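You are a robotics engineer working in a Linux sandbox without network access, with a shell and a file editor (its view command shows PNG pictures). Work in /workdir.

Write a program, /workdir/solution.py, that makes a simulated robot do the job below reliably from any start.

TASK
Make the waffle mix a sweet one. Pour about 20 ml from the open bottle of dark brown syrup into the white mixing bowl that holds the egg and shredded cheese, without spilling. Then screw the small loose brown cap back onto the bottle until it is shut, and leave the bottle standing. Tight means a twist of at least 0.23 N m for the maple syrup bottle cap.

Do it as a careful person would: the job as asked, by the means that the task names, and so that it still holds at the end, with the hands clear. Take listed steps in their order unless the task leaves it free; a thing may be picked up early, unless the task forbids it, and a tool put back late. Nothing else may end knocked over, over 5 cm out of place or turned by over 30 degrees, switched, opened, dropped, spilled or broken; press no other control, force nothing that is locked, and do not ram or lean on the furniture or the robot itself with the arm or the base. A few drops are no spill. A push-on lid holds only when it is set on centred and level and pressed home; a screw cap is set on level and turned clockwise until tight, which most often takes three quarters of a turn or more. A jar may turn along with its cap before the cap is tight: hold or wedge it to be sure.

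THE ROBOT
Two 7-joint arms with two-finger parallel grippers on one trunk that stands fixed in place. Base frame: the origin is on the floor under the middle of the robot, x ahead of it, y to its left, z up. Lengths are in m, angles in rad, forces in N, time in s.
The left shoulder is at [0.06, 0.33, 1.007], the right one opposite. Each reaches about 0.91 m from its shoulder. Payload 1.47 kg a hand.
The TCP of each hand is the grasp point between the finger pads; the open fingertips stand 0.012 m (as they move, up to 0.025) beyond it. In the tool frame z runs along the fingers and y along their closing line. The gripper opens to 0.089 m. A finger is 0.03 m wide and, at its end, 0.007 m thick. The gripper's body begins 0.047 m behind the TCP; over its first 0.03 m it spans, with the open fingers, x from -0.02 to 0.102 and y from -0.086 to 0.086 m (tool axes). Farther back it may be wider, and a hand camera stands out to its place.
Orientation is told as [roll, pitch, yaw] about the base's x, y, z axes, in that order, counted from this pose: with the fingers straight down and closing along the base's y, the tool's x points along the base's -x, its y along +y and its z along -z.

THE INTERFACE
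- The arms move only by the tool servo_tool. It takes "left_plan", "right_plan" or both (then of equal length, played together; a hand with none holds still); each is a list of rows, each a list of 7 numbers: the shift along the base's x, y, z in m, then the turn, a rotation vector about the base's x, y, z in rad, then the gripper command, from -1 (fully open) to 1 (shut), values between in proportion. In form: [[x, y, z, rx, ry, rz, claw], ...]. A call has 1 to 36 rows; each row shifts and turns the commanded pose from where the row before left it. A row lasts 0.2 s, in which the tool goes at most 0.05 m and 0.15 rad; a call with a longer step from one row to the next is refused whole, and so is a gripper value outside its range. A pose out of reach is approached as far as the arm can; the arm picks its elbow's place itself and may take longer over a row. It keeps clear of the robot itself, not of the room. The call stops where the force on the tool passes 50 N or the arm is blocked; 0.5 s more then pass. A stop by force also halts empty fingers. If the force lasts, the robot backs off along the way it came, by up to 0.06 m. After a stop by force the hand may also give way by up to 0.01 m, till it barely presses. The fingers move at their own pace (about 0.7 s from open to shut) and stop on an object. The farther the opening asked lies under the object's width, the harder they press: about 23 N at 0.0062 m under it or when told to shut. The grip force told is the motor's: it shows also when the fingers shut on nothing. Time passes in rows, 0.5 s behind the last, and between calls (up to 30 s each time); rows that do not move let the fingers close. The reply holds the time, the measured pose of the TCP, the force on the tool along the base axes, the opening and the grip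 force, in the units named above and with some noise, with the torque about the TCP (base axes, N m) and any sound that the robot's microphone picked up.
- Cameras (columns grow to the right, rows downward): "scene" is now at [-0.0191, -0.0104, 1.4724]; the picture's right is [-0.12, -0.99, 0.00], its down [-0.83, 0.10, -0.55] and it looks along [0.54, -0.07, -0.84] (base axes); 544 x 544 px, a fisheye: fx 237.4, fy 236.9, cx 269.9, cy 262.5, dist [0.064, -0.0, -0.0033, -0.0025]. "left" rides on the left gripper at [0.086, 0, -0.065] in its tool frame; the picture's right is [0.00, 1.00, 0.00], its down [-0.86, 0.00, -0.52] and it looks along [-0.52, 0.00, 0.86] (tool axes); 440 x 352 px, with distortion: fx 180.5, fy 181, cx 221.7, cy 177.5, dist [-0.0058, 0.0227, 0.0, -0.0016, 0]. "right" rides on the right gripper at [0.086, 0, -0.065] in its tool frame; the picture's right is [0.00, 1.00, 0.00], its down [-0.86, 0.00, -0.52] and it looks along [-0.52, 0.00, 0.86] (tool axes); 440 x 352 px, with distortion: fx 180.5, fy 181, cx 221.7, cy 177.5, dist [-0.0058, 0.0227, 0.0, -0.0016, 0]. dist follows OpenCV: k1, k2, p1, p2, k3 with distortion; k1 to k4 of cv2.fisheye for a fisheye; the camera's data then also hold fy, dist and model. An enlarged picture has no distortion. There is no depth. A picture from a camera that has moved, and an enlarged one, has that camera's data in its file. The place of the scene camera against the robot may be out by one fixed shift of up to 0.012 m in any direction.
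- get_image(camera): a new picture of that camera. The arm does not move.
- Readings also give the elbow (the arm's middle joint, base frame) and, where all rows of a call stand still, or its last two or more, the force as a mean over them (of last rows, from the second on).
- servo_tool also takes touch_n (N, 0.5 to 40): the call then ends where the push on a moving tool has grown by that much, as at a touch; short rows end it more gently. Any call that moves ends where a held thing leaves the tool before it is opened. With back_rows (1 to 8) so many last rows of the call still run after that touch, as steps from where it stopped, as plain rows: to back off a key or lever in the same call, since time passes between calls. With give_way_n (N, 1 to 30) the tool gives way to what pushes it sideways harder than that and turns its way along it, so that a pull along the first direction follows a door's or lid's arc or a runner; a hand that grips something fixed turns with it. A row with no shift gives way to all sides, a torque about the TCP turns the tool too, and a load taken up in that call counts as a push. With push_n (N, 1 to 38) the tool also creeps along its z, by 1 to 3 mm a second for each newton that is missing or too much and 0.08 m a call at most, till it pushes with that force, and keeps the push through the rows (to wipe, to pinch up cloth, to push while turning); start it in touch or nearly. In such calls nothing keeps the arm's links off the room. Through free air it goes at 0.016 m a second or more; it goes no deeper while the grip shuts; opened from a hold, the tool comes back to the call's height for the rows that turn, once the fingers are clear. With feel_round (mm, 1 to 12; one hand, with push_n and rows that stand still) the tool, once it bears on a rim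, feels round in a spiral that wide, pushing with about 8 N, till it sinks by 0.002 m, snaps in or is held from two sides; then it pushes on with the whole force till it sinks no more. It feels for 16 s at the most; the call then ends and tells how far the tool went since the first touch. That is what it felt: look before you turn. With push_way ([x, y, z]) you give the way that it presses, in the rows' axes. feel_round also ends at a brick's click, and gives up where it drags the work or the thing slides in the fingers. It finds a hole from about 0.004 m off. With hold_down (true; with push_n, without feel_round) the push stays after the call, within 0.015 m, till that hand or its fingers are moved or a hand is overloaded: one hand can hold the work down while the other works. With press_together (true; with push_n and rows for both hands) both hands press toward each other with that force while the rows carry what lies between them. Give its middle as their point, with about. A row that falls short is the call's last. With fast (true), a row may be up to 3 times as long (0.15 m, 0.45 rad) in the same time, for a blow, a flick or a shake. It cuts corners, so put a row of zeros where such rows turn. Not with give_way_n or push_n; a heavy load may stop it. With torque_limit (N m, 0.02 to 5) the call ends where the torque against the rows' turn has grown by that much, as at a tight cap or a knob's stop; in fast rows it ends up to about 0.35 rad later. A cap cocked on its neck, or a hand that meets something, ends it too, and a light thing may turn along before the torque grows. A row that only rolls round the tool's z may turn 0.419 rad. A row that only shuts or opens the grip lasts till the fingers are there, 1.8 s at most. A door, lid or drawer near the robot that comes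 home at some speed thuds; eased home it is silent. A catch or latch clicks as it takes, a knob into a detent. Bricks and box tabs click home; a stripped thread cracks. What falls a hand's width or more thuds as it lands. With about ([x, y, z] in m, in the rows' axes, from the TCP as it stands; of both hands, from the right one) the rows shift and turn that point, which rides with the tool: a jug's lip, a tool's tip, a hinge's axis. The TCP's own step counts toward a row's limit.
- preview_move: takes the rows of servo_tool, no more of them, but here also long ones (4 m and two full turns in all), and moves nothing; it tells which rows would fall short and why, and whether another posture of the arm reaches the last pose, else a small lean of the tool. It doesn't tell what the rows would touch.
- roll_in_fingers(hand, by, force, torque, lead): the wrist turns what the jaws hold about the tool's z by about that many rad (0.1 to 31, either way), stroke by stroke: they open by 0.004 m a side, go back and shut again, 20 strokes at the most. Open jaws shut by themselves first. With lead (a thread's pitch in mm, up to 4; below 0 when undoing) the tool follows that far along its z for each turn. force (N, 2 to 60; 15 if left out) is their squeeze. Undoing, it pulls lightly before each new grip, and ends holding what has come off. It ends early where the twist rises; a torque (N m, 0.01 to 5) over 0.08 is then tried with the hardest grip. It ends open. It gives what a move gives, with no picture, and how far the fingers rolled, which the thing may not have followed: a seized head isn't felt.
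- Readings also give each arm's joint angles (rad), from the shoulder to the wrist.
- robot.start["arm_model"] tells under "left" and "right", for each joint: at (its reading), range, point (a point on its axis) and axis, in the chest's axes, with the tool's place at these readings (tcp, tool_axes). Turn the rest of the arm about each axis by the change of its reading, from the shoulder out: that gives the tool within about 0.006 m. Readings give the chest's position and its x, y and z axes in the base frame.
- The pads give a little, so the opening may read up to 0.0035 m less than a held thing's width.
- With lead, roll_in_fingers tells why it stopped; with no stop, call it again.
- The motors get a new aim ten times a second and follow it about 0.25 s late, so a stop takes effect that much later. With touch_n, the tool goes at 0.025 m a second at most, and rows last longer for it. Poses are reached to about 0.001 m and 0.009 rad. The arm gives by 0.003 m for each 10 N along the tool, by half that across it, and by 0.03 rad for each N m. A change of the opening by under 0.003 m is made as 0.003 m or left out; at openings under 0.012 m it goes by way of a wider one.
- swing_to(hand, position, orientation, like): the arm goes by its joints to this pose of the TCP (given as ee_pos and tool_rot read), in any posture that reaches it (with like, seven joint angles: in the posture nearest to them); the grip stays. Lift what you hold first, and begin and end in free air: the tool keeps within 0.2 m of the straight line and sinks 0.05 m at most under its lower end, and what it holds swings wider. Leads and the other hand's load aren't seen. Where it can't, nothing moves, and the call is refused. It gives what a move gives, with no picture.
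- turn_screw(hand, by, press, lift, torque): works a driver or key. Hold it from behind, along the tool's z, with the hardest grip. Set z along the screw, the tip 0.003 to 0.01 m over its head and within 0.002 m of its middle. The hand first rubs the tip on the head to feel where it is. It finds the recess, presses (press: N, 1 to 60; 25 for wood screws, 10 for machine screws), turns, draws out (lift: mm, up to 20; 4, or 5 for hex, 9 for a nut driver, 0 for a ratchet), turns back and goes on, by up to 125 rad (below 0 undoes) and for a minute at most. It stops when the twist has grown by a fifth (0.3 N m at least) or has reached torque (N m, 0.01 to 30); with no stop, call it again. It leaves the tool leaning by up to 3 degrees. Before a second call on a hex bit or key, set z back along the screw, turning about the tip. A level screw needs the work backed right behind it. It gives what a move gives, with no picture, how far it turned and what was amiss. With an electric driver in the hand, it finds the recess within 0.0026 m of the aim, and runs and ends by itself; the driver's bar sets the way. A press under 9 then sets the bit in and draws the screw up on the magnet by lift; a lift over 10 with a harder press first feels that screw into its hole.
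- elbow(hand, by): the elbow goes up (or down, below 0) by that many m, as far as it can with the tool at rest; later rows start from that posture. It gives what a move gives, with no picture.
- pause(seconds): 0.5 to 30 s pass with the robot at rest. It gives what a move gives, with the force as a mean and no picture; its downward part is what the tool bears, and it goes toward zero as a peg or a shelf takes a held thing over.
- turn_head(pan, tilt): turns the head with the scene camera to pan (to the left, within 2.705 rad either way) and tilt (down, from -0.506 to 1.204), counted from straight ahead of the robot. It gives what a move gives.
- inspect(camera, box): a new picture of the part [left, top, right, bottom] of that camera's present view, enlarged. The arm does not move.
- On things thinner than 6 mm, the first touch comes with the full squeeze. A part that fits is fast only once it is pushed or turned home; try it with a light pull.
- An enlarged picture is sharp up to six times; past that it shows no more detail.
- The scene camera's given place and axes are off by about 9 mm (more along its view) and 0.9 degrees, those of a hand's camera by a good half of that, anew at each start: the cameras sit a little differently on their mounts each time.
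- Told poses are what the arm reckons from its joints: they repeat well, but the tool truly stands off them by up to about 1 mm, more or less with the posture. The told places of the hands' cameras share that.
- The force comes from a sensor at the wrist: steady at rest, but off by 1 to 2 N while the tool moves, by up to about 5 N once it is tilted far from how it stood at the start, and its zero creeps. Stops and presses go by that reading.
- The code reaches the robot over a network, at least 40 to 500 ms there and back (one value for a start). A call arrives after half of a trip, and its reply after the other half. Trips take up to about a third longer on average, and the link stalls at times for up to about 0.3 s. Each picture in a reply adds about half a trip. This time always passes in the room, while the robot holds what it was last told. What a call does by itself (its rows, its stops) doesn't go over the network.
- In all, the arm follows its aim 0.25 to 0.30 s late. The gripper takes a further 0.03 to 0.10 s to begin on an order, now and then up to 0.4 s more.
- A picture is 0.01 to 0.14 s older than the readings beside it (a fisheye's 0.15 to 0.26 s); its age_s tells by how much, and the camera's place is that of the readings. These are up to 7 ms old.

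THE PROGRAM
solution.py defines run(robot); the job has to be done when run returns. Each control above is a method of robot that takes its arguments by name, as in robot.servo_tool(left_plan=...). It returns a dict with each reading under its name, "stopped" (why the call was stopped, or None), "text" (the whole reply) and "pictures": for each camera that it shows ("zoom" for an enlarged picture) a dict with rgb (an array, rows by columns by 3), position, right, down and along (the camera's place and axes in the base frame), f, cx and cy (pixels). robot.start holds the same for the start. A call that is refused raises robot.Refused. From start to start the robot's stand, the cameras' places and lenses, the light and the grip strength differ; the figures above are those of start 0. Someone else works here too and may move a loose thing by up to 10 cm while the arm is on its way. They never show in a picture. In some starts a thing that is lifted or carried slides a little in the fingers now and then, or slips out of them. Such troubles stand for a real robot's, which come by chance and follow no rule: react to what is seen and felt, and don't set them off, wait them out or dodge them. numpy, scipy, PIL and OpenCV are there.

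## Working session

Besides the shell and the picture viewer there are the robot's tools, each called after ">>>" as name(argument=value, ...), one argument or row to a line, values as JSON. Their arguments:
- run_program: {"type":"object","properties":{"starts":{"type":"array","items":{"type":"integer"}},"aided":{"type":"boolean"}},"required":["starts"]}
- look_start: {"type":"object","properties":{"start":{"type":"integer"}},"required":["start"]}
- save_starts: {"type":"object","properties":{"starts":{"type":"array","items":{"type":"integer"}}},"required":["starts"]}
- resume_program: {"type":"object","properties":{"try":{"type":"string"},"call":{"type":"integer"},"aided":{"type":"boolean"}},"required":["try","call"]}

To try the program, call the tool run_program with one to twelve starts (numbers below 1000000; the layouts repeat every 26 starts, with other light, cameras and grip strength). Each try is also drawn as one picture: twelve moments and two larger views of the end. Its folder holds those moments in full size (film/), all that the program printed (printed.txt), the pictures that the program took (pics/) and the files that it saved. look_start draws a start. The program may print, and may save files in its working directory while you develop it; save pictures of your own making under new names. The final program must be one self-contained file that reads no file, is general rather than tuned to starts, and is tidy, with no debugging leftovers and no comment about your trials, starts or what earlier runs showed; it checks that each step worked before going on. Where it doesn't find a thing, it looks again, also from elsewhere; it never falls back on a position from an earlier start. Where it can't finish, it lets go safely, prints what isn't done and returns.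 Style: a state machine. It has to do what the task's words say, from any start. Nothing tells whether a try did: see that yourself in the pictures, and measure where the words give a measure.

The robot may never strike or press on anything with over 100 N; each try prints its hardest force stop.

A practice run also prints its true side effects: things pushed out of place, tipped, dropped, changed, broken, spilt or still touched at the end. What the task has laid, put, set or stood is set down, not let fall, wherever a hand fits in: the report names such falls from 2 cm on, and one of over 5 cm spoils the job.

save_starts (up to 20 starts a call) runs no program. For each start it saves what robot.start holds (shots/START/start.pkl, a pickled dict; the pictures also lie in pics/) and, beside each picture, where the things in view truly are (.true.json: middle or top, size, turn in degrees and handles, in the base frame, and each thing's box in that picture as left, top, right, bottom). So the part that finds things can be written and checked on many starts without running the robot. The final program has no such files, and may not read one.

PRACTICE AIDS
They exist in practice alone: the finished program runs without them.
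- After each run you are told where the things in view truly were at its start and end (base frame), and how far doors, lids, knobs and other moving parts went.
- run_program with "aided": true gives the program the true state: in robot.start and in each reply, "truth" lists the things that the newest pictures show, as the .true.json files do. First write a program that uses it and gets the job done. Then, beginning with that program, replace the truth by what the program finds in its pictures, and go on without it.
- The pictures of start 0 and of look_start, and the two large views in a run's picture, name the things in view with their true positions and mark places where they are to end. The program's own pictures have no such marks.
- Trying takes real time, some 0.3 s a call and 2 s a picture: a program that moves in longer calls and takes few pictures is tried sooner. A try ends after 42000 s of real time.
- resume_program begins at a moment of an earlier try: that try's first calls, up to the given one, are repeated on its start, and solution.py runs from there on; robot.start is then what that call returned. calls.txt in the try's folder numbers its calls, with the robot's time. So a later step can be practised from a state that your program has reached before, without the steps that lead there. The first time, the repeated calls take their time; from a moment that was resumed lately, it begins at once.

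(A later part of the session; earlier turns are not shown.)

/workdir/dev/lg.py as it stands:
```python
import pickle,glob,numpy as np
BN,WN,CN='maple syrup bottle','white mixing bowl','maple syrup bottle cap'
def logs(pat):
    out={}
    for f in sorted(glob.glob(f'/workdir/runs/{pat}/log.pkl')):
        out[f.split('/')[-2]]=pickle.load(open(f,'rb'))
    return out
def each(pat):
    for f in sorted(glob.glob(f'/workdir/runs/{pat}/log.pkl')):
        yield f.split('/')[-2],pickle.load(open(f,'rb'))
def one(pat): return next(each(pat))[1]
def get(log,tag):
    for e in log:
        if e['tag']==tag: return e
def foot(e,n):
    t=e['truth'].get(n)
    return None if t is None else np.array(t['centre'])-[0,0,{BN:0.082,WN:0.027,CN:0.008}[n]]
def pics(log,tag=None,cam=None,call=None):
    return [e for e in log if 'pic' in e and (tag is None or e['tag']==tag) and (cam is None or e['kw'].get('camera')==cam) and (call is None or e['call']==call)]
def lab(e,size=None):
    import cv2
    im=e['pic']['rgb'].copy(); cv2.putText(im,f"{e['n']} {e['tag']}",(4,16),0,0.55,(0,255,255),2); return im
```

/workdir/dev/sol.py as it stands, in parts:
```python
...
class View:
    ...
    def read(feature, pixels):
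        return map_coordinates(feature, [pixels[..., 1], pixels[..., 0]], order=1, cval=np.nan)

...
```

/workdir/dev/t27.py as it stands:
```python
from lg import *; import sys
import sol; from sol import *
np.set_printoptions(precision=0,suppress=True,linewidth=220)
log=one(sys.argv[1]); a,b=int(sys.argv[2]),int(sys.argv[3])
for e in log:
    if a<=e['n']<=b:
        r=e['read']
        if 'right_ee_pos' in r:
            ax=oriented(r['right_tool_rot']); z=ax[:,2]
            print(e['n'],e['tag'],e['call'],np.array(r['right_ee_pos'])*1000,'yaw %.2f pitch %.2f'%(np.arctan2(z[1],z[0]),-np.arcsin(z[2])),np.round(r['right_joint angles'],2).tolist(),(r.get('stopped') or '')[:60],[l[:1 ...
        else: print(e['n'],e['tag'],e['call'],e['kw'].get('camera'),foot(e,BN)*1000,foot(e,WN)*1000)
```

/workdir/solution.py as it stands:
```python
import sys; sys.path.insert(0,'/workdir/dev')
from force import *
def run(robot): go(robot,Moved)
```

>>> run_program(
  starts=[52,54,55],
  aided=true,
)

```text
start 52: the program ran to its end; ended at 328 s after 236 calls; force stops 0; side effects: none; picture: runs/038_start52/film.png
truly, at the start (base frame, m): maple syrup bottle middle [0.75, -0.08, 1.016], turned -90.0 degrees; white mixing bowl middle [0.715, 0.069, 0.961], turned -90.0 degrees; maple syrup bottle cap middle [0.68, 0.2, 0.942], turned -90.0 degrees; steel fork middle [0.652, -0.153, 0.942], turned 74.0 degrees
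truly, at the end (base frame, m): maple syrup bottle middle [0.821, -0.053, 1.016], turned -80.0 degrees; white mixing bowl middle [0.714, 0.075, 0.961], turned -91.0 degrees; steel fork middle [0.654, -0.141, 0.942], turned 73.0 degrees; steel frying pan middle [0.761, -0.587, 0.965], turned -78.0 degrees; maple syrup bottle cap middle [0.821, -0.053, 1.094], turned 9.0 degrees; steel spoon middle [0.82, -0.144, 0.942], turned 12.0 degrees
truly, parts that move: fourth counter drawer slides from 0 (shut) to 380 (open) mm: 0 at the start, 0 to 0 on the way, 0 at the end; waffle maker lid turns from 0 (shut) to 114 (open) degrees: 114 at the start, 114 to 114 on the way, 114 at the end; waffle maker switch slides from 0 (shut) to 12 (open) mm: 0 at the start, 0 to 0 on the way, 0 at the end; third counter drawer slides from 0 (shut) to 380 (open) mm: 0 at the start, 0 to 0 on the way, 0 at the end
case 2
POUR: the right hand did not arrive: out of reach
POUR: the right hand did not arrive: stopped in row 6 (right hand): the arm
FETCH_CAP: the cap is not where it was
Poured 20.5 ml.

start 54: the program ran to its end; ended at 328 s after 199 calls; force stops 0; side effects: none; picture: runs/038_start54/film.png
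truly, at the start (base frame, m): maple syrup bottle middle [0.75, -0.13, 1.016], turned -90.0 degrees; white mixing bowl middle [0.715, 0.019, 0.961], turned -90.0 degrees; steel fork middle [0.652, -0.203, 0.942], turned 74.0 degrees
truly, at the end (base frame, m): maple syrup bottle middle [0.824, -0.13, 1.016], turned -90.0 degrees; white mixing bowl middle [0.721, 0.008, 0.961], turned -82.0 degrees; steel fork middle [0.652, -0.203, 0.942], turned 74.0 degrees; maple syrup bottle cap middle [0.824, -0.13, 1.094], turned -44.0 degrees; steel spoon middle [0.823, -0.199, 0.942], turned 12.0 degrees; wooden chopping board middle [0.771, -0.066, 0.924], turned -90.0 degrees; steel frying pan middle [0.761, -0.637, 0.965], turned -78.0 degrees
truly, parts that move: fourth counter drawer slides from 0 (shut) to 380 (open) mm: 0 at the start, 0 to 0 on the way, 0 at the end; waffle maker lid turns from 0 (shut) to 114 (open) degrees: 114 at the start, 114 to 114 on the way, 114 at the end; waffle maker switch slides from 0 (shut) to 12 (open) mm: 0 at the start, 0 to 0 on the way, 0 at the end; third counter drawer slides from 0 (shut) to 380 (open) mm: 0 at the start, 0 to 0 on the way, 0 at the end
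case 1
FETCH_CAP: the cap is not where it was
Poured 20.7 ml.

start 55: the program ran to its end; ended at 353 s after 209 calls; force stops 0; side effects: none; picture: runs/038_start55/film.png
truly, at the start (base frame, m): maple syrup bottle middle [0.75, -0.08, 1.016], turned -90.0 degrees; white mixing bowl middle [0.715, 0.069, 0.961], turned -90.0 degrees; maple syrup bottle cap middle [0.68, 0.2, 0.942], turned -90.0 degrees
truly, at the end (base frame, m): maple syrup bottle middle [0.721, -0.114, 1.016], turned -101.0 degrees; white mixing bowl middle [0.715, 0.069, 0.961], turned -90.0 degrees; maple syrup bottle cap middle [0.721, -0.114, 1.094], turned 0.0 degrees; steel fork middle [0.652, -0.153, 0.942], turned 74.0 degrees; steel frying pan middle [0.761, -0.587, 0.965], turned -78.0 degrees; steel spoon middle [0.823, -0.149, 0.942], turned 12.0 degrees
truly, parts that move: fourth counter drawer slides from 0 (shut) to 380 (open) mm: 0 at the start, 0 to 0 on the way, 0 at the end; waffle maker lid turns from 0 (shut) to 114 (open) degrees: 114 at the start, 114 to 114 on the way, 114 at the end; waffle maker switch slides from 0 (shut) to 12 (open) mm: 0 at the start, 0 to 0 on the way, 0 at the end; third counter drawer slides from 0 (shut) to 380 (open) mm: 0 at the start, 0 to 0 on the way, 0 at the end
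case 0
FETCH_CAP: the cap is not where it was
FETCH_CAP: the left hand did not arrive: out of reach
Poured 20.2 ml.
```

```bash
cd /workdir/dev && sed -n 5,34p ../runs/038_start52/dev.txt | cut -c1-200; python3 t27.py 038_start52 60 125 | cut -c1-300 | grep -v -e inspect -e 'get_image right'
```

```text
cal R [ 3.4 -2.  -3.1] bottle err [-0.3 -0.7  0.2] bowl err [2.9 0.3 0.2]
== bottle moved
-- calibrate 43 59.8
cal R [ 3.4 -2.2 -3. ] bottle err [-0.8 -0.9  0.1] bowl err [3.  0.2 0.1]
-- gauge 60 76.7
gauge level 84.8 poured 0.0 [-0.5 -0.8  0.6]
-- pour 66 81.2
POUR: the right hand did not arrive: out of reach
-- recover 67 83.7
-- survey 72 91.7
-- gauge 75 92.8
gauge level 84.8 poured 0.0 [-1.1 -0.9  0.6]
-- pour 81 99.1
POUR: the right hand did not arrive: stopped in row 6 (right hand): the arm was blocked; the commanded pose is now the measured one
-- recover 82 101.5
-- survey 87 109.0
-- gauge 90 110.2
gauge level 84.8 poured 0.0 [-0.8 -0.8  0.6]
-- pour 96 116.5
-- gauge 111 142.4
gauge level 75.4 poured 20.5 [-0.8 -1.  -0. ]
-- find_cap 114 144.4
-- fetch_cap 120 149.8
CHOOSE_STAND 0 cal L [-0.4 -4.  -0. ] cap in tool [-0.9  0.5 26.2]
== cap moved [ 678.6  299.8 1019.8]
-- fetch_cap 136 173.9
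FETCH_CAP: the cap is not where it was
-- recover 138 176.6
-- survey 145 188.3
-- return_bottle 148 189.4
61 gauge servo_tool [ 658. -109. 1142.] yaw 0.42 pitch 0.20 [-1.14, 0.77, 1.69, 1.99, -2.37, 0.39, 1.66]  []
64 gauge servo_tool [ 763.  -62. 1071.] yaw 0.36 pitch -0.00 [-0.68, 1.17, 1.45, 1.7, -2.98, 0.62, 1.84]  []
67 pour servo_tool [ 815.  -41. 1028.] yaw 0.41 pitch -0.01 [-0.46, 1.84, 1.85, 1.39, -3.06, 0.49, 1.12]  []
68 recover servo_tool [ 815.  -41. 1029.] yaw 0.41 pitch -0.01 [-0.46, 1.84, 1.85, 1.39, -3.06, 0.49, 1.12]  []
69 recover servo_tool [ 815.  -41. 1029.] yaw 0.41 pitch -0.01 [-0.46, 1.84, 1.85, 1.39, -3.06, 0.49, 1.12]  []
70 recover servo_tool [ 815.  -41. 1029.] yaw 0.41 pitch -0.01 [-0.46, 1.84, 1.85, 1.39, -3.06, 0.49, 1.12]  []
71 recover servo_tool [ 750.  -67. 1130.] yaw 0.41 pitch -0.00 [-0.68, 1.63, 1.84, 1.74, -2.8, 0.69, 1.12]  []
72 recover servo_tool [ 501. -300. 1171.] yaw -0.19 pitch 0.00 [-1.48, 1.7, 2.22, 2.82, -2.55, 1.59, 1.26]  []
73 survey turn_head [ 501. -300. 1171.] yaw -0.19 pitch 0.00 [-1.48, 1.7, 2.22, 2.82, -2.55, 1.59, 1.26]  []
74 survey get_image scene [818. -38. 934.] [715.  69. 934.]
76 gauge servo_tool [ 668. -107. 1142.] yaw 0.41 pitch 0.20 [-0.91, 1.62, 1.96, 2.09, -2.43, 0.96, 0.94]  []
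79 gauge servo_tool [ 763.  -60. 1070.] yaw 0.36 pitch -0.00 [-0.65, 1.72, 1.78, 1.73, -2.99, 0.71, 1.21]  []
82 pour servo_tool [ 811.  -39. 1024.] yaw 0.41 pitch 0.00 [-0.48, 1.83, 1.83, 1.42, -3.05, 0.51, 1.13] stopped in row 6 (right hand): the arm was blocked; the comm []
83 recover servo_tool [ 811.  -39. 1025.] yaw 0.41 pitch 0.00 [-0.48, 1.82, 1.83, 1.42, -3.05, 0.51, 1.13]  []
84 recover servo_tool [ 811.  -39. 1025.] yaw 0.41 pitch 0.00 [-0.48, 1.82, 1.83, 1.42, -3.05, 0.51, 1.13]  []
85 recover servo_tool [ 811.  -39. 1025.] yaw 0.41 pitch 0.00 [-0.48, 1.82, 1.83, 1.42, -3.05, 0.51, 1.13]  []
86 recover servo_tool [ 747.  -68. 1140.] yaw 0.41 pitch 0.00 [-0.69, 1.6, 1.84, 1.75, -2.77, 0.69, 1.13]  []
87 recover servo_tool [ 501. -299. 1171.] yaw -0.20 pitch -0.00 [-1.48, 1.69, 2.22, 2.83, -2.56, 1.6, 1.26]  []
88 survey turn_head [ 501. -299. 1171.] yaw -0.20 pitch -0.00 [-1.48, 1.69, 2.22, 2.83, -2.56, 1.6, 1.26]  []
89 survey get_image scene [818. -38. 934.] [715.  69. 934.]
91 gauge servo_tool [ 664.  -99. 1142.] yaw 0.36 pitch 0.19 [-0.88, 1.61, 1.97, 2.12, -2.49, 1.05, 1.01]  []
94 gauge servo_tool [ 762.  -61. 1069.] yaw 0.37 pitch 0.00 [-0.65, 1.74, 1.79, 1.73, -2.98, 0.71, 1.2]  []
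97 pour servo_tool [ 815.  -40. 1022.] yaw 0.42 pitch 0.00 [-0.47, 1.78, 1.79, 1.38, -3.06, 0.48, 1.2]  []
99 pour servo_tool [ 816.  -40. 1021.] yaw 0.41 pitch -0.00 [-0.47, 1.78, 1.79, 1.38, -3.06, 0.48, 1.2]  []
100 pour servo_tool [ 816.  -40. 1092.] yaw 0.41 pitch 0.00 [-0.46, 1.64, 1.8, 1.37, -2.87, 0.52, 1.14]  []
102 pour get_image scene [ 818.  -39. 1005.] [715.  69. 934.]
104 pour servo_tool [ 758.  -16. 1074.] yaw 0.42 pitch 0.00 [-0.57, 1.13, 1.41, 1.63, -2.96, 0.6, 0.52]  []
106 pour servo_tool [ 757.  -16. 1074.] yaw 0.42 pitch 0.01 [-0.57, 1.13, 1.42, 1.63, -2.95, 0.6, 0.5]  []
107 pour servo_tool [ 757.  -16. 1084.] yaw 0.42 pitch -0.00 [-0.59, 1.25, 1.51, 1.64, -2.94, 0.62, 0.67]  []
108 pour pause [ 757.  -16. 1084.] yaw 0.42 pitch -0.00 [-0.59, 1.25, 1.51, 1.64, -2.94, 0.62, 0.66]  []
109 pour servo_tool [ 815.  -41. 1095.] yaw 0.37 pitch -0.00 [-0.46, 1.65, 1.81, 1.4, -2.92, 0.59, 1.17]  []
110 pour servo_tool [ 816.  -41. 1030.] yaw 0.37 pitch 0.01 [-0.5, 1.62, 1.66, 1.41, -3.06, 0.55, 1.4]  ['right hand out of reach, approached as far as the arm can: row 17 (row 17: joint 5 at its end (1 is at the shoulder); short by 0.004 m and 0.017 rad)']
111 pour servo_tool [ 816.  -40. 1031.] yaw 0.37 pitch 0.01 [-0.49, 1.62, 1.66, 1.41, -3.06, 0.55, 1.4]  []
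112 gauge servo_tool [ 762.  -60. 1070.] yaw 0.37 pitch -0.00 [-0.68, 1.56, 1.69, 1.72, -2.98, 0.68, 1.39]  []
115 find_cap servo_tool [ 762.  -60. 1070.] yaw 0.37 pitch -0.00 [-0.68, 1.56, 1.69, 1.72, -2.98, 0.68, 1.39]  []
116 find_cap get_image scene [818. -40. 934.] [715.  69. 934.]
118 find_cap servo_tool [ 762.  -60. 1070.] yaw 0.37 pitch -0.00 [-0.68, 1.57, 1.69, 1.72, -2.98, 0.68, 1.39]  []
119 find_cap get_image left [818. -40. 934.] [715.  69. 934.]
121 fetch_cap servo_tool [ 762.  -60. 1070.] yaw 0.37 pitch -0.00 [-0.68, 1.57, 1.69, 1.72, -2.98, 0.68, 1.4]  []
122 fetch_cap get_image left [818. -40. 934.] [715.  69. 934.]
124 fetch_cap servo_tool [ 762.  -60. 1070.] yaw 0.37 pitch -0.00 [-0.68, 1.57, 1.69, 1.72, -2.98, 0.68, 1.4]  []
125 fetch_cap get_image left [818. -40. 934.] [715.  69. 934.]
```

```bash
cd /workdir && cp dev/sol.py solution.py && awk 'length>120' solution.py; wc -l solution.py; python3 - <<'E'
import ast,re
src=open('/workdir/solution.py').read(); t=ast.parse(src)
names=set()
for n in ast.walk(t):
    if isinstance(n,(ast.FunctionDef,ast.ClassDef)): names.add(n.name)
    elif isinstance(n,ast.Name) and isinstance(n.ctx,ast.Store): names.add(n.id)
    elif isinstance(n,ast.Attribute) and isinstance(n.ctx,ast.Store): names.add(n.attr)
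    elif isinstance(n,ast.alias): names.add((n.asname or n.name))
    elif isinstance(n,ast.arg): names.add(n.arg)
print([n for n in sorted(names) if len(re.findall(r'\b'+re.escape(n)+r'\b',src))<2])
print(re.findall(r'.*(?:open\(|truth|pickle|trial|start \d).*',src))
E
```

```text
979 solution.py
['bring_bottle', 'choose_stand', 'clear_view', 'fetch_cap', 'find_cap', 'finish', 'gauge', 'hold_bottle', 'pour', 'recover', 'return_bottle', 'seat_cap', 'survey', 'tighten', 'tip_cap']
['        def misses(trial):', '            return np.sum((view.project(outline(trial, 0.0)) - edges) * normal, 1)', '        values = least_squares(lambda trial: weight * misses(trial), values, loss="cauchy",']
```

>>> run_program(
  starts=[103,104,105,106,107,108],
)

```text
start 103: the program ran to its end; ended at 197 s after 114 calls; force stops 0; side effects: none; picture: runs/039_start103/film.png
truly, at the start (base frame, m): maple syrup bottle middle [0.75, -0.13, 1.016], turned -90.0 degrees; white mixing bowl middle [0.715, 0.019, 0.961], turned -90.0 degrees; steel fork middle [0.652, -0.203, 0.942], turned 74.0 degrees
truly, at the end (base frame, m): maple syrup bottle middle [0.753, -0.13, 1.016], turned -78.0 degrees; white mixing bowl middle [0.715, 0.019, 0.961], turned -90.0 degrees; steel fork middle [0.652, -0.203, 0.942], turned 74.0 degrees; maple syrup bottle cap middle [0.753, -0.13, 1.094], turned -56.0 degrees; steel spoon middle [0.823, -0.199, 0.942], turned 12.0 degrees; wooden chopping board middle [0.771, -0.066, 0.924], turned -90.0 degrees; steel frying pan middle [0.761, -0.637, 0.965], turned -78.0 degrees
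truly, parts that move: fourth counter drawer slides from 0 (shut) to 380 (open) mm: 0 at the start, 0 to 0 on the way, 0 at the end; waffle maker lid turns from 0 (shut) to 114 (open) degrees: 114 at the start, 114 to 114 on the way, 114 at the end; waffle maker switch slides from 0 (shut) to 12 (open) mm: 0 at the start, 0 to 0 on the way, 0 at the end; third counter drawer slides from 0 (shut) to 380 (open) mm: 0 at the start, 0 to 0 on the way, 0 at the end
Poured 20.9 ml.
The cap is tight and the bottle stands in its place.

start 104: the program ran to its end; ended at 180 s after 115 calls; force stops 0; side effects: none; picture: runs/039_start104/film.png
truly, at the start (base frame, m): maple syrup bottle middle [0.75, -0.08, 1.016], turned -90.0 degrees; white mixing bowl middle [0.715, 0.069, 0.961], turned -90.0 degrees
truly, at the end (base frame, m): maple syrup bottle middle [0.75, -0.081, 1.016], turned -89.0 degrees; white mixing bowl middle [0.715, 0.069, 0.961], turned -90.0 degrees; steel fork middle [0.652, -0.153, 0.942], turned 74.0 degrees; maple syrup bottle cap middle [0.75, -0.081, 1.094], turned -7.0 degrees; steel frying pan middle [0.761, -0.587, 0.965], turned -78.0 degrees; steel spoon middle [0.823, -0.149, 0.942], turned 12.0 degrees
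truly, parts that move: fourth counter drawer slides from 0 (shut) to 380 (open) mm: 0 at the start, 0 to 0 on the way, 0 at the end; waffle maker lid turns from 0 (shut) to 114 (open) degrees: 114 at the start, 114 to 114 on the way, 114 at the end; waffle maker switch slides from 0 (shut) to 12 (open) mm: 0 at the start, 0 to 0 on the way, 0 at the end; third counter drawer slides from 0 (shut) to 380 (open) mm: 0 at the start, 0 to 0 on the way, 0 at the end
Poured 18.6 ml.
The cap is tight and the bottle stands in its place.

start 105: the program ran to its end; ended at 188 s after 115 calls; force stops 0; side effects: none; picture: runs/039_start105/film.png
truly, at the start (base frame, m): maple syrup bottle middle [0.7, -0.13, 1.016], turned -90.0 degrees; white mixing bowl middle [0.665, 0.019, 0.961], turned -90.0 degrees; steel fork middle [0.602, -0.203, 0.942], turned 74.0 degrees
truly, at the end (base frame, m): maple syrup bottle middle [0.7, -0.129, 1.016], turned -88.0 degrees; white mixing bowl middle [0.665, 0.019, 0.961], turned -90.0 degrees; steel fork middle [0.602, -0.203, 0.942], turned 74.0 degrees; maple syrup bottle cap middle [0.7, -0.129, 1.094], turned -15.0 degrees; steel spoon middle [0.773, -0.199, 0.942], turned 12.0 degrees; wooden chopping board middle [0.721, -0.066, 0.924], turned -90.0 degrees; steel frying pan middle [0.711, -0.637, 0.965], turned -78.0 degrees
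truly, parts that move: fourth counter drawer slides from 0 (shut) to 380 (open) mm: 0 at the start, 0 to 0 on the way, 0 at the end; waffle maker lid turns from 0 (shut) to 114 (open) degrees: 114 at the start, 114 to 114 on the way, 114 at the end; waffle maker switch slides from 0 (shut) to 12 (open) mm: 0 at the start, 0 to 0 on the way, 0 at the end; third counter drawer slides from 0 (shut) to 380 (open) mm: 0 at the start, 0 to 0 on the way, 0 at the end
Poured 19.8 ml.
The cap is tight and the bottle stands in its place.

start 106: the program ran to its end; ended at 226 s after 159 calls; force stops 0; side effects: none; picture: runs/039_start106/film.png
truly, at the start (base frame, m): maple syrup bottle middle [0.75, -0.13, 1.016], turned -90.0 degrees; white mixing bowl middle [0.715, 0.019, 0.961], turned -90.0 degrees; maple syrup bottle cap middle [0.68, 0.15, 0.942], turned -90.0 degrees; steel fork middle [0.652, -0.203, 0.942], turned 74.0 degrees
truly, at the end (base frame, m): maple syrup bottle middle [0.752, -0.132, 1.016], turned -78.0 degrees; white mixing bowl middle [0.715, 0.019, 0.961], turned -90.0 degrees; steel fork middle [0.652, -0.203, 0.942], turned 74.0 degrees; maple syrup bottle cap middle [0.752, -0.132, 1.094], turned -20.0 degrees; steel spoon middle [0.823, -0.199, 0.942], turned 12.0 degrees; wooden chopping board middle [0.771, -0.066, 0.924], turned -90.0 degrees; steel frying pan middle [0.761, -0.637, 0.965], turned -78.0 degrees
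truly, parts that move: fourth counter drawer slides from 0 (shut) to 380 (open) mm: 0 at the start, 0 to 0 on the way, 0 at the end; waffle maker lid turns from 0 (shut) to 114 (open) degrees: 114 at the start, 114 to 114 on the way, 114 at the end; waffle maker switch slides from 0 (shut) to 12 (open) mm: 0 at the start, 0 to 0 on the way, 0 at the end; third counter drawer slides from 0 (shut) to 380 (open) mm: 0 at the start, 0 to 0 on the way, 0 at the end
POUR: the bottle is not in its place between the fingers
BRING_BOTTLE: the bottle is not in its place between the fingers
Poured 19.1 ml.
The cap is tight and the bottle stands in its place.

start 107: the program ran to its end; ended at 192 s after 115 calls; force stops 0; side effects: none; picture: runs/039_start107/film.png
truly, at the start (base frame, m): maple syrup bottle middle [0.75, -0.08, 1.016], turned -90.0 degrees; white mixing bowl middle [0.715, 0.069, 0.961], turned -90.0 degrees
truly, at the end (base frame, m): maple syrup bottle middle [0.748, -0.082, 1.016], turned -99.0 degrees; white mixing bowl middle [0.715, 0.069, 0.961], turned -90.0 degrees; steel fork middle [0.652, -0.153, 0.942], turned 74.0 degrees; maple syrup bottle cap middle [0.748, -0.082, 1.094], turned -20.0 degrees; steel frying pan middle [0.761, -0.587, 0.965], turned -78.0 degrees; steel spoon middle [0.823, -0.149, 0.942], turned 12.0 degrees
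truly, parts that move: fourth counter drawer slides from 0 (shut) to 380 (open) mm: 0 at the start, 0 to 0 on the way, 0 at the end; waffle maker lid turns from 0 (shut) to 114 (open) degrees: 114 at the start, 114 to 114 on the way, 114 at the end; waffle maker switch slides from 0 (shut) to 12 (open) mm: 0 at the start, 0 to 0 on the way, 0 at the end; third counter drawer slides from 0 (shut) to 380 (open) mm: 0 at the start, 0 to 0 on the way, 0 at the end
Poured 18.9 ml.
The cap is tight and the bottle stands in its place.

start 108: the program ran to its end; ended at 200 s after 135 calls; force stops 0; side effects: none; picture: runs/039_start108/film.png
truly, at the start (base frame, m): maple syrup bottle middle [0.7, -0.13, 1.016], turned -90.0 degrees; white mixing bowl middle [0.665, 0.019, 0.961], turned -90.0 degrees; maple syrup bottle cap middle [0.63, 0.15, 0.942], turned -90.0 degrees
truly, at the end (base frame, m): maple syrup bottle middle [0.699, -0.13, 1.016], turned -77.0 degrees; white mixing bowl middle [0.665, 0.019, 0.961], turned -90.0 degrees; steel fork middle [0.602, -0.203, 0.942], turned 74.0 degrees; maple syrup bottle cap middle [0.699, -0.13, 1.094], turned 0.0 degrees; steel spoon middle [0.773, -0.199, 0.942], turned 12.0 degrees; wooden chopping board middle [0.721, -0.066, 0.924], turned -90.0 degrees; steel frying pan middle [0.711, -0.637, 0.965], turned -78.0 degrees
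truly, parts that move: fourth counter drawer slides from 0 (shut) to 380 (open) mm: 0 at the start, 0 to 0 on the way, 0 at the end; waffle maker lid turns from 0 (shut) to 114 (open) degrees: 114 at the start, 114 to 114 on the way, 114 at the end; waffle maker switch slides from 0 (shut) to 12 (open) mm: 0 at the start, 0 to 0 on the way, 0 at the end; third counter drawer slides from 0 (shut) to 380 (open) mm: 0 at the start, 0 to 0 on the way, 0 at the end
POUR: the bottle slipped out of the fingers
Poured 19.3 ml.
The cap is tight and the bottle stands in its place.
```

View /workdir/runs/039_start106/film.png

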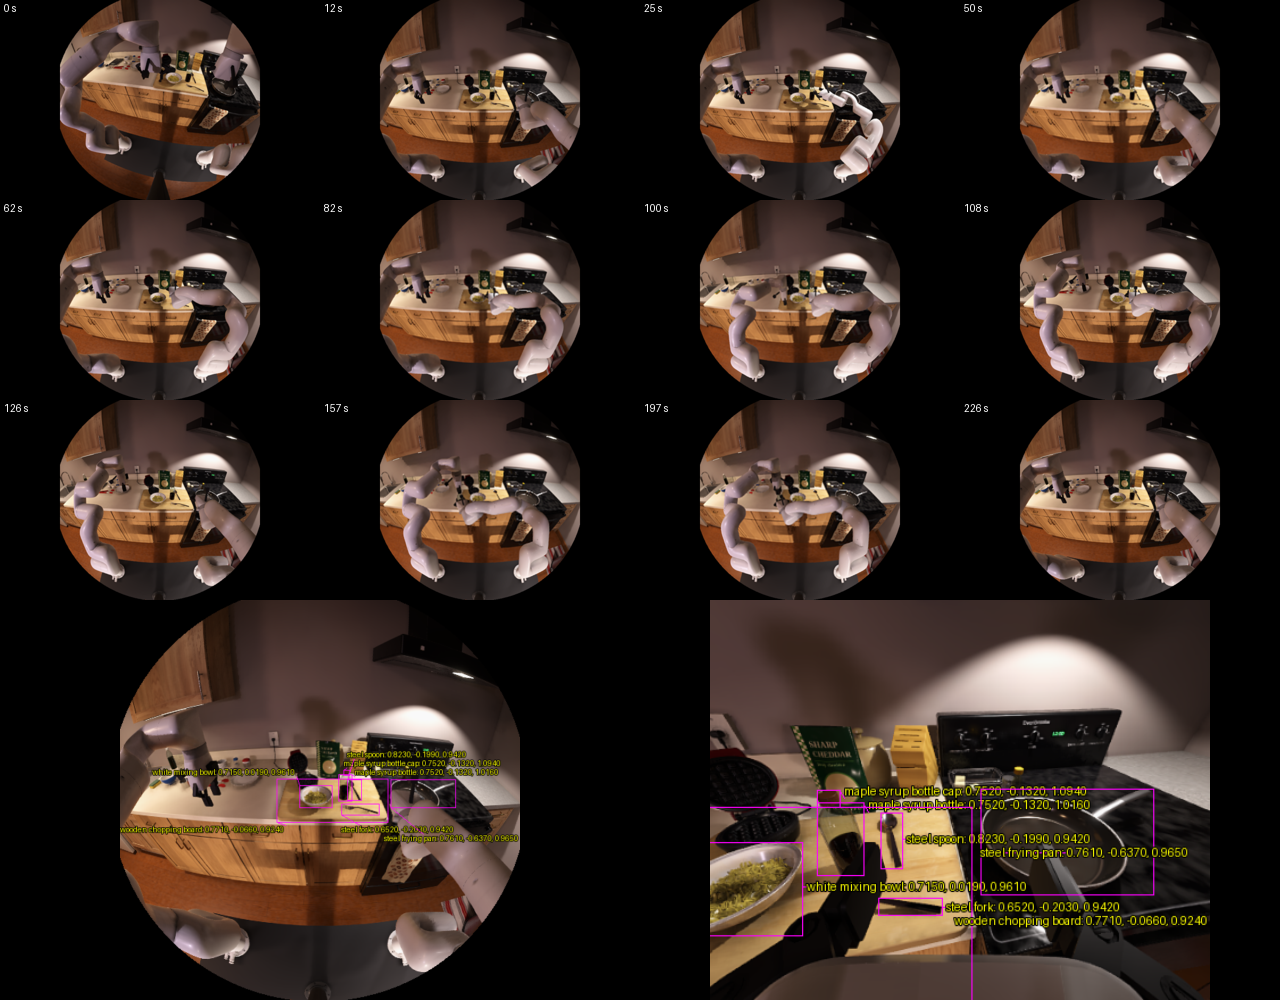

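```bash
cd /workdir && cp solution.py dev/safe_v4.py && for s in 103 104 105 106 107 108; do echo $s; grep -i -E "roll_in|sound|thud" runs/039_start$s/calls.txt | cut -c1-220; done; ls runs/039_start106 runs/039_start106/film
```

```text
103
93 151.8 s roll_in_fingers
94 163.8 s roll_in_fingers
104
94 139.3 s roll_in_fingers
95 151.4 s roll_in_fingers
105
94 145.1 s roll_in_fingers
95 157.2 s roll_in_fingers
106
138 185.2 s roll_in_fingers
139 197.0 s roll_in_fingers
107
94 149.0 s roll_in_fingers
95 160.8 s roll_in_fingers
108
114 158.6 s roll_in_fingers
115 170.4 s roll_in_fingers
runs/039_start106:
calls.txt
film
film.png
pics
printed.txt
solution.py

runs/039_start106/film:
00_0s.png
01_12s.png
02_25s.png
03_50s.png
04_62s.png
05_82s.png
06_100s.png
07_108s.png
08_126s.png
09_157s.png
10_197s.png
11_226s.png
```

>>> run_program(
  starts=[109,110,111,112,113,114,115,116,117,118,119,120],
)

```text
start 109: the program ran to its end; ended at 263 s after 157 calls; force stops 0; side effects: none; picture: runs/040_start109/film.png
truly, at the start (base frame, m): maple syrup bottle middle [0.75, -0.13, 1.016], turned -90.0 degrees; white mixing bowl middle [0.715, 0.019, 0.961], turned -90.0 degrees
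truly, at the end (base frame, m): maple syrup bottle middle [0.752, -0.131, 1.016], turned -79.0 degrees; white mixing bowl middle [0.715, 0.019, 0.961], turned -90.0 degrees; steel fork middle [0.652, -0.203, 0.942], turned 74.0 degrees; maple syrup bottle cap middle [0.752, -0.131, 1.094], turned -16.0 degrees; steel spoon middle [0.823, -0.199, 0.942], turned 12.0 degrees; wooden chopping board middle [0.771, -0.066, 0.924], turned -90.0 degrees; steel frying pan middle [0.761, -0.637, 0.965], turned -78.0 degrees
truly, parts that move: fourth counter drawer slides from 0 (shut) to 380 (open) mm: 0 at the start, 0 to 0 on the way, 0 at the end; waffle maker lid turns from 0 (shut) to 114 (open) degrees: 114 at the start, 114 to 114 on the way, 114 at the end; waffle maker switch slides from 0 (shut) to 12 (open) mm: 0 at the start, 0 to 0 on the way, 0 at the end; third counter drawer slides from 0 (shut) to 380 (open) mm: 0 at the start, 0 to 0 on the way, 0 at the end
RETURN_BOTTLE: the bottle slipped out of the fingers
Poured 19.5 ml.
The cap is tight and the bottle stands in its place.

start 110: the program ran to its end; ended at 260 s after 157 calls; force stops 0; side effects: none; picture: runs/040_start110/film.png
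truly, at the start (base frame, m): maple syrup bottle middle [0.75, -0.08, 1.016], turned -90.0 degrees; white mixing bowl middle [0.715, 0.069, 0.961], turned -90.0 degrees; maple syrup bottle cap middle [0.68, 0.2, 0.942], turned -90.0 degrees
truly, at the end (base frame, m): maple syrup bottle middle [0.75, -0.081, 1.016], turned -100.0 degrees; white mixing bowl middle [0.715, 0.069, 0.961], turned -90.0 degrees; steel fork middle [0.652, -0.153, 0.942], turned 74.0 degrees; maple syrup bottle cap middle [0.75, -0.081, 1.094], turned -18.0 degrees; steel frying pan middle [0.761, -0.587, 0.965], turned -78.0 degrees; steel spoon middle [0.823, -0.149, 0.942], turned 12.0 degrees
truly, parts that move: fourth counter drawer slides from 0 (shut) to 380 (open) mm: 0 at the start, 0 to 0 on the way, 0 at the end; waffle maker lid turns from 0 (shut) to 114 (open) degrees: 114 at the start, 114 to 114 on the way, 114 at the end; waffle maker switch slides from 0 (shut) to 12 (open) mm: 0 at the start, 0 to 0 on the way, 0 at the end; third counter drawer slides from 0 (shut) to 380 (open) mm: 0 at the start, 0 to 0 on the way, 0 at the end
BRING_BOTTLE: the bottle slipped out of the fingers
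Poured 19.9 ml.
The cap is tight and the bottle stands in its place.

start 111: the program ran to its end; ended at 304 s after 170 calls; force stops 0; side effects: none; picture: runs/040_start111/film.png
truly, at the start (base frame, m): maple syrup bottle middle [0.7, -0.13, 1.016], turned -90.0 degrees; white mixing bowl middle [0.665, 0.019, 0.961], turned -90.0 degrees; steel fork middle [0.602, -0.203, 0.942], turned 74.0 degrees
truly, at the end (base frame, m): maple syrup bottle middle [0.702, -0.133, 1.016], turned -102.0 degrees; white mixing bowl middle [0.665, 0.019, 0.961], turned -90.0 degrees; steel fork middle [0.602, -0.203, 0.942], turned 74.0 degrees; maple syrup bottle cap middle [0.702, -0.133, 1.094], turned -48.0 degrees; steel spoon middle [0.773, -0.199, 0.942], turned 12.0 degrees; wooden chopping board middle [0.721, -0.066, 0.924], turned -90.0 degrees; steel frying pan middle [0.711, -0.637, 0.965], turned -78.0 degrees
truly, parts that move: fourth counter drawer slides from 0 (shut) to 380 (open) mm: 0 at the start, 0 to 0 on the way, 0 at the end; waffle maker lid turns from 0 (shut) to 114 (open) degrees: 114 at the start, 114 to 114 on the way, 114 at the end; waffle maker switch slides from 0 (shut) to 12 (open) mm: 0 at the start, 0 to 0 on the way, 0 at the end; third counter drawer slides from 0 (shut) to 380 (open) mm: 0 at the start, 0 to 0 on the way, 0 at the end
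POUR: the bottle is not in its place between the fingers
CHOOSE_STAND: the left hand did not arrive: stopped in row 5 (left hand): the held thing left the tool; the commanded pose is now the measured one
Poured 19.9 ml.
The cap is tight and the bottle stands in its place.

start 112: the program ran to its end; ended at 224 s after 115 calls; force stops 0; side effects: none; picture: runs/040_start112/film.png
truly, at the start (base frame, m): maple syrup bottle middle [0.75, -0.13, 1.016], turned -90.0 degrees; white mixing bowl middle [0.715, 0.019, 0.961], turned -90.0 degrees
truly, at the end (base frame, m): maple syrup bottle middle [0.751, -0.129, 1.016], turned -89.0 degrees; white mixing bowl middle [0.715, 0.019, 0.961], turned -90.0 degrees; steel fork middle [0.652, -0.203, 0.942], turned 74.0 degrees; maple syrup bottle cap middle [0.751, -0.129, 1.094], turned -16.0 degrees; steel spoon middle [0.823, -0.199, 0.942], turned 12.0 degrees; wooden chopping board middle [0.771, -0.066, 0.924], turned -90.0 degrees; steel frying pan middle [0.761, -0.637, 0.965], turned -78.0 degrees
truly, parts that move: fourth counter drawer slides from 0 (shut) to 380 (open) mm: 0 at the start, 0 to 0 on the way, 0 at the end; waffle maker lid turns from 0 (shut) to 114 (open) degrees: 114 at the start, 114 to 114 on the way, 114 at the end; waffle maker switch slides from 0 (shut) to 12 (open) mm: 0 at the start, 0 to 0 on the way, 0 at the end; third counter drawer slides from 0 (shut) to 380 (open) mm: 0 at the start, 0 to 0 on the way, 0 at the end
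Poured 20.2 ml.
The cap is tight and the bottle stands in its place.

start 113: the program ran to its end; ended at 237 s after 133 calls; force stops 0; side effects: none; picture: runs/040_start113/film.png
truly, at the start (base frame, m): maple syrup bottle middle [0.75, -0.08, 1.016], turned -90.0 degrees; white mixing bowl middle [0.715, 0.069, 0.961], turned -90.0 degrees; maple syrup bottle cap middle [0.68, 0.2, 0.942], turned -90.0 degrees
truly, at the end (base frame, m): maple syrup bottle middle [0.749, -0.081, 1.016], turned -100.0 degrees; white mixing bowl middle [0.715, 0.069, 0.961], turned -90.0 degrees; steel fork middle [0.652, -0.153, 0.942], turned 74.0 degrees; maple syrup bottle cap middle [0.749, -0.081, 1.094], turned -49.0 degrees; steel frying pan middle [0.761, -0.587, 0.965], turned -78.0 degrees; steel spoon middle [0.823, -0.149, 0.942], turned 12.0 degrees
truly, parts that move: fourth counter drawer slides from 0 (shut) to 380 (open) mm: 0 at the start, 0 to 0 on the way, 0 at the end; waffle maker lid turns from 0 (shut) to 114 (open) degrees: 114 at the start, 114 to 114 on the way, 114 at the end; waffle maker switch slides from 0 (shut) to 12 (open) mm: 0 at the start, 0 to 0 on the way, 0 at the end; third counter drawer slides from 0 (shut) to 380 (open) mm: 0 at the start, 0 to 0 on the way, 0 at the end
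Poured 18.9 ml.
The cap is tight and the bottle stands in its place.

start 114: the program ran to its end; ended at 252 s after 162 calls; force stops 0; side effects: none; picture: runs/040_start114/film.png
truly, at the start (base frame, m): maple syrup bottle middle [0.7, -0.13, 1.016], turned -90.0 degrees; white mixing bowl middle [0.665, 0.019, 0.961], turned -90.0 degrees
truly, at the end (base frame, m): maple syrup bottle middle [0.701, -0.129, 1.016], turned -77.0 degrees; white mixing bowl middle [0.665, 0.019, 0.961], turned -90.0 degrees; steel fork middle [0.602, -0.203, 0.942], turned 74.0 degrees; maple syrup bottle cap middle [0.701, -0.129, 1.094], turned -21.0 degrees; steel spoon middle [0.773, -0.199, 0.942], turned 12.0 degrees; wooden chopping board middle [0.721, -0.066, 0.924], turned -90.0 degrees; steel frying pan middle [0.711, -0.637, 0.965], turned -78.0 degrees
truly, parts that move: fourth counter drawer slides from 0 (shut) to 380 (open) mm: 0 at the start, 0 to 0 on the way, 0 at the end; waffle maker lid turns from 0 (shut) to 114 (open) degrees: 114 at the start, 114 to 114 on the way, 114 at the end; waffle maker switch slides from 0 (shut) to 12 (open) mm: 0 at the start, 0 to 0 on the way, 0 at the end; third counter drawer slides from 0 (shut) to 380 (open) mm: 0 at the start, 0 to 0 on the way, 0 at the end
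BRING_BOTTLE: the bottle slipped out of the fingers
RETURN_BOTTLE: the bottle is not in its place between the fingers
Poured 18.9 ml.
The cap is tight and the bottle stands in its place.

start 115: the program ran to its end; ended at 278 s after 177 calls; force stops 0; side effects: none; picture: runs/040_start115/film.png
truly, at the start (base frame, m): maple syrup bottle middle [0.75, -0.13, 1.016], turned -90.0 degrees; white mixing bowl middle [0.715, 0.019, 0.961], turned -90.0 degrees; steel fork middle [0.652, -0.203, 0.942], turned 74.0 degrees; maple syrup bottle cap middle [0.68, 0.15, 0.942], turned -90.0 degrees
truly, at the end (base frame, m): maple syrup bottle middle [0.751, -0.132, 1.016], turned -78.0 degrees; white mixing bowl middle [0.715, 0.019, 0.961], turned -90.0 degrees; steel fork middle [0.652, -0.203, 0.942], turned 74.0 degrees; maple syrup bottle cap middle [0.751, -0.132, 1.094], turned -6.0 degrees; steel spoon middle [0.823, -0.199, 0.942], turned 12.0 degrees; wooden chopping board middle [0.771, -0.066, 0.924], turned -90.0 degrees; steel frying pan middle [0.761, -0.637, 0.965], turned -78.0 degrees
truly, parts that move: fourth counter drawer slides from 0 (shut) to 380 (open) mm: 0 at the start, 0 to 0 on the way, 0 at the end; waffle maker lid turns from 0 (shut) to 114 (open) degrees: 114 at the start, 114 to 114 on the way, 114 at the end; waffle maker switch slides from 0 (shut) to 12 (open) mm: 0 at the start, 0 to 0 on the way, 0 at the end; third counter drawer slides from 0 (shut) to 380 (open) mm: 0 at the start, 0 to 0 on the way, 0 at the end
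POUR: the bottle slipped out of the fingers
POUR: the bottle slipped out of the fingers
Poured 19.6 ml.
The cap is tight and the bottle stands in its place.

start 116: the program ran to its end; ended at 191 s after 115 calls; force stops 0; side effects: none; picture: runs/040_start116/film.png
truly, at the start (base frame, m): maple syrup bottle middle [0.75, -0.08, 1.016], turned -90.0 degrees; white mixing bowl middle [0.715, 0.069, 0.961], turned -90.0 degrees; maple syrup bottle cap middle [0.68, 0.2, 0.942], turned -90.0 degrees
truly, at the end (base frame, m): maple syrup bottle middle [0.75, -0.08, 1.016], turned -90.0 degrees; white mixing bowl middle [0.715, 0.069, 0.961], turned -90.0 degrees; steel fork middle [0.652, -0.153, 0.942], turned 74.0 degrees; maple syrup bottle cap middle [0.75, -0.08, 1.094], turned -14.0 degrees; steel frying pan middle [0.761, -0.587, 0.965], turned -78.0 degrees; steel spoon middle [0.823, -0.149, 0.942], turned 12.0 degrees
truly, parts that move: fourth counter drawer slides from 0 (shut) to 380 (open) mm: 0 at the start, 0 to 0 on the way, 0 at the end; waffle maker lid turns from 0 (shut) to 114 (open) degrees: 114 at the start, 114 to 114 on the way, 114 at the end; waffle maker switch slides from 0 (shut) to 12 (open) mm: 0 at the start, 0 to 0 on the way, 0 at the end; third counter drawer slides from 0 (shut) to 380 (open) mm: 0 at the start, 0 to 0 on the way, 0 at the end
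Poured 18.6 ml.
The cap is tight and the bottle stands in its place.

start 117: the program ran to its end; ended at 199 s after 115 calls; force stops 0; side effects: none; picture: runs/040_start117/film.png
truly, at the start (base frame, m): maple syrup bottle middle [0.7, -0.13, 1.016], turned -90.0 degrees; white mixing bowl middle [0.665, 0.019, 0.961], turned -90.0 degrees; steel fork middle [0.602, -0.203, 0.942], turned 74.0 degrees
truly, at the end (base frame, m): maple syrup bottle middle [0.702, -0.131, 1.016], turned -90.0 degrees; white mixing bowl middle [0.665, 0.019, 0.961], turned -90.0 degrees; steel fork middle [0.602, -0.203, 0.942], turned 74.0 degrees; maple syrup bottle cap middle [0.702, -0.131, 1.094], turned -16.0 degrees; steel spoon middle [0.773, -0.199, 0.942], turned 12.0 degrees; wooden chopping board middle [0.721, -0.066, 0.924], turned -90.0 degrees; steel frying pan middle [0.711, -0.637, 0.965], turned -78.0 degrees
truly, parts that move: fourth counter drawer slides from 0 (shut) to 380 (open) mm: 0 at the start, 0 to 0 on the way, 0 at the end; waffle maker lid turns from 0 (shut) to 114 (open) degrees: 114 at the start, 114 to 114 on the way, 114 at the end; waffle maker switch slides from 0 (shut) to 12 (open) mm: 0 at the start, 0 to 0 on the way, 0 at the end; third counter drawer slides from 0 (shut) to 380 (open) mm: 0 at the start, 0 to 0 on the way, 0 at the end
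Poured 18.9 ml.
The cap is tight and the bottle stands in its place.

start 118: the program ran to its end; ended at 222 s after 115 calls; force stops 0; side effects: none; picture: runs/040_start118/film.png
truly, at the start (base frame, m): maple syrup bottle middle [0.75, -0.13, 1.016], turned -90.0 degrees; white mixing bowl middle [0.715, 0.019, 0.961], turned -90.0 degrees
truly, at the end (base frame, m): maple syrup bottle middle [0.749, -0.13, 1.016], turned -90.0 degrees; white mixing bowl middle [0.715, 0.019, 0.961], turned -90.0 degrees; steel fork middle [0.652, -0.203, 0.942], turned 74.0 degrees; maple syrup bottle cap middle [0.749, -0.13, 1.094], turned -18.0 degrees; steel spoon middle [0.823, -0.199, 0.942], turned 12.0 degrees; wooden chopping board middle [0.771, -0.066, 0.924], turned -90.0 degrees; steel frying pan middle [0.761, -0.637, 0.965], turned -78.0 degrees
truly, parts that move: fourth counter drawer slides from 0 (shut) to 380 (open) mm: 0 at the start, 0 to 0 on the way, 0 at the end; waffle maker lid turns from 0 (shut) to 114 (open) degrees: 114 at the start, 114 to 114 on the way, 114 at the end; waffle maker switch slides from 0 (shut) to 12 (open) mm: 0 at the start, 0 to 0 on the way, 0 at the end; third counter drawer slides from 0 (shut) to 380 (open) mm: 0 at the start, 0 to 0 on the way, 0 at the end
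Poured 20.1 ml.
The cap is tight and the bottle stands in its place.

start 119: the program ran to its end; ended at 198 s after 115 calls; force stops 0; side effects: none; picture: runs/040_start119/film.png
truly, at the start (base frame, m): maple syrup bottle middle [0.75, -0.08, 1.016], turned -90.0 degrees; white mixing bowl middle [0.715, 0.069, 0.961], turned -90.0 degrees; steel fork middle [0.652, -0.153, 0.942], turned 74.0 degrees; maple syrup bottle cap middle [0.68, 0.2, 0.942], turned -90.0 degrees
truly, at the end (base frame, m): maple syrup bottle middle [0.75, -0.078, 1.016], turned -99.0 degrees; white mixing bowl middle [0.715, 0.069, 0.961], turned -90.0 degrees; steel fork middle [0.652, -0.153, 0.942], turned 74.0 degrees; maple syrup bottle cap middle [0.75, -0.078, 1.094], turned -16.0 degrees; steel frying pan middle [0.761, -0.587, 0.965], turned -78.0 degrees; steel spoon middle [0.823, -0.149, 0.942], turned 12.0 degrees
truly, parts that move: fourth counter drawer slides from 0 (shut) to 380 (open) mm: 0 at the start, 0 to 0 on the way, 0 at the end; waffle maker lid turns from 0 (shut) to 114 (open) degrees: 114 at the start, 114 to 114 on the way, 114 at the end; waffle maker switch slides from 0 (shut) to 12 (open) mm: 0 at the start, 0 to 0 on the way, 0 at the end; third counter drawer slides from 0 (shut) to 380 (open) mm: 0 at the start, 0 to 0 on the way, 0 at the end
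Poured 18.6 ml.
The cap is tight and the bottle stands in its place.

start 120: the program ran to its end; ended at 184 s after 115 calls; force stops 0; side effects: none; picture: runs/040_start120/film.png
truly, at the start (base frame, m): maple syrup bottle middle [0.7, -0.13, 1.016], turned -90.0 degrees; white mixing bowl middle [0.665, 0.019, 0.961], turned -90.0 degrees; maple syrup bottle cap middle [0.63, 0.15, 0.942], turned -90.0 degrees; steel fork middle [0.602, -0.203, 0.942], turned 74.0 degrees
truly, at the end (base frame, m): maple syrup bottle middle [0.699, -0.13, 1.016], turned -91.0 degrees; white mixing bowl middle [0.665, 0.019, 0.961], turned -90.0 degrees; steel fork middle [0.602, -0.203, 0.942], turned 74.0 degrees; maple syrup bottle cap middle [0.699, -0.13, 1.094], turned -18.0 degrees; steel spoon middle [0.773, -0.199, 0.942], turned 12.0 degrees; wooden chopping board middle [0.721, -0.066, 0.924], turned -90.0 degrees; steel frying pan middle [0.711, -0.637, 0.965], turned -78.0 degrees
truly, parts that move: fourth counter drawer slides from 0 (shut) to 380 (open) mm: 0 at the start, 0 to 0 on the way, 0 at the end; waffle maker lid turns from 0 (shut) to 114 (open) degrees: 114 at the start, 114 to 114 on the way, 114 at the end; waffle maker switch slides from 0 (shut) to 12 (open) mm: 0 at the start, 0 to 0 on the way, 0 at the end; third counter drawer slides from 0 (shut) to 380 (open) mm: 0 at the start, 0 to 0 on the way, 0 at the end
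Poured 20.0 ml.
The cap is tight and the bottle stands in its place.
```

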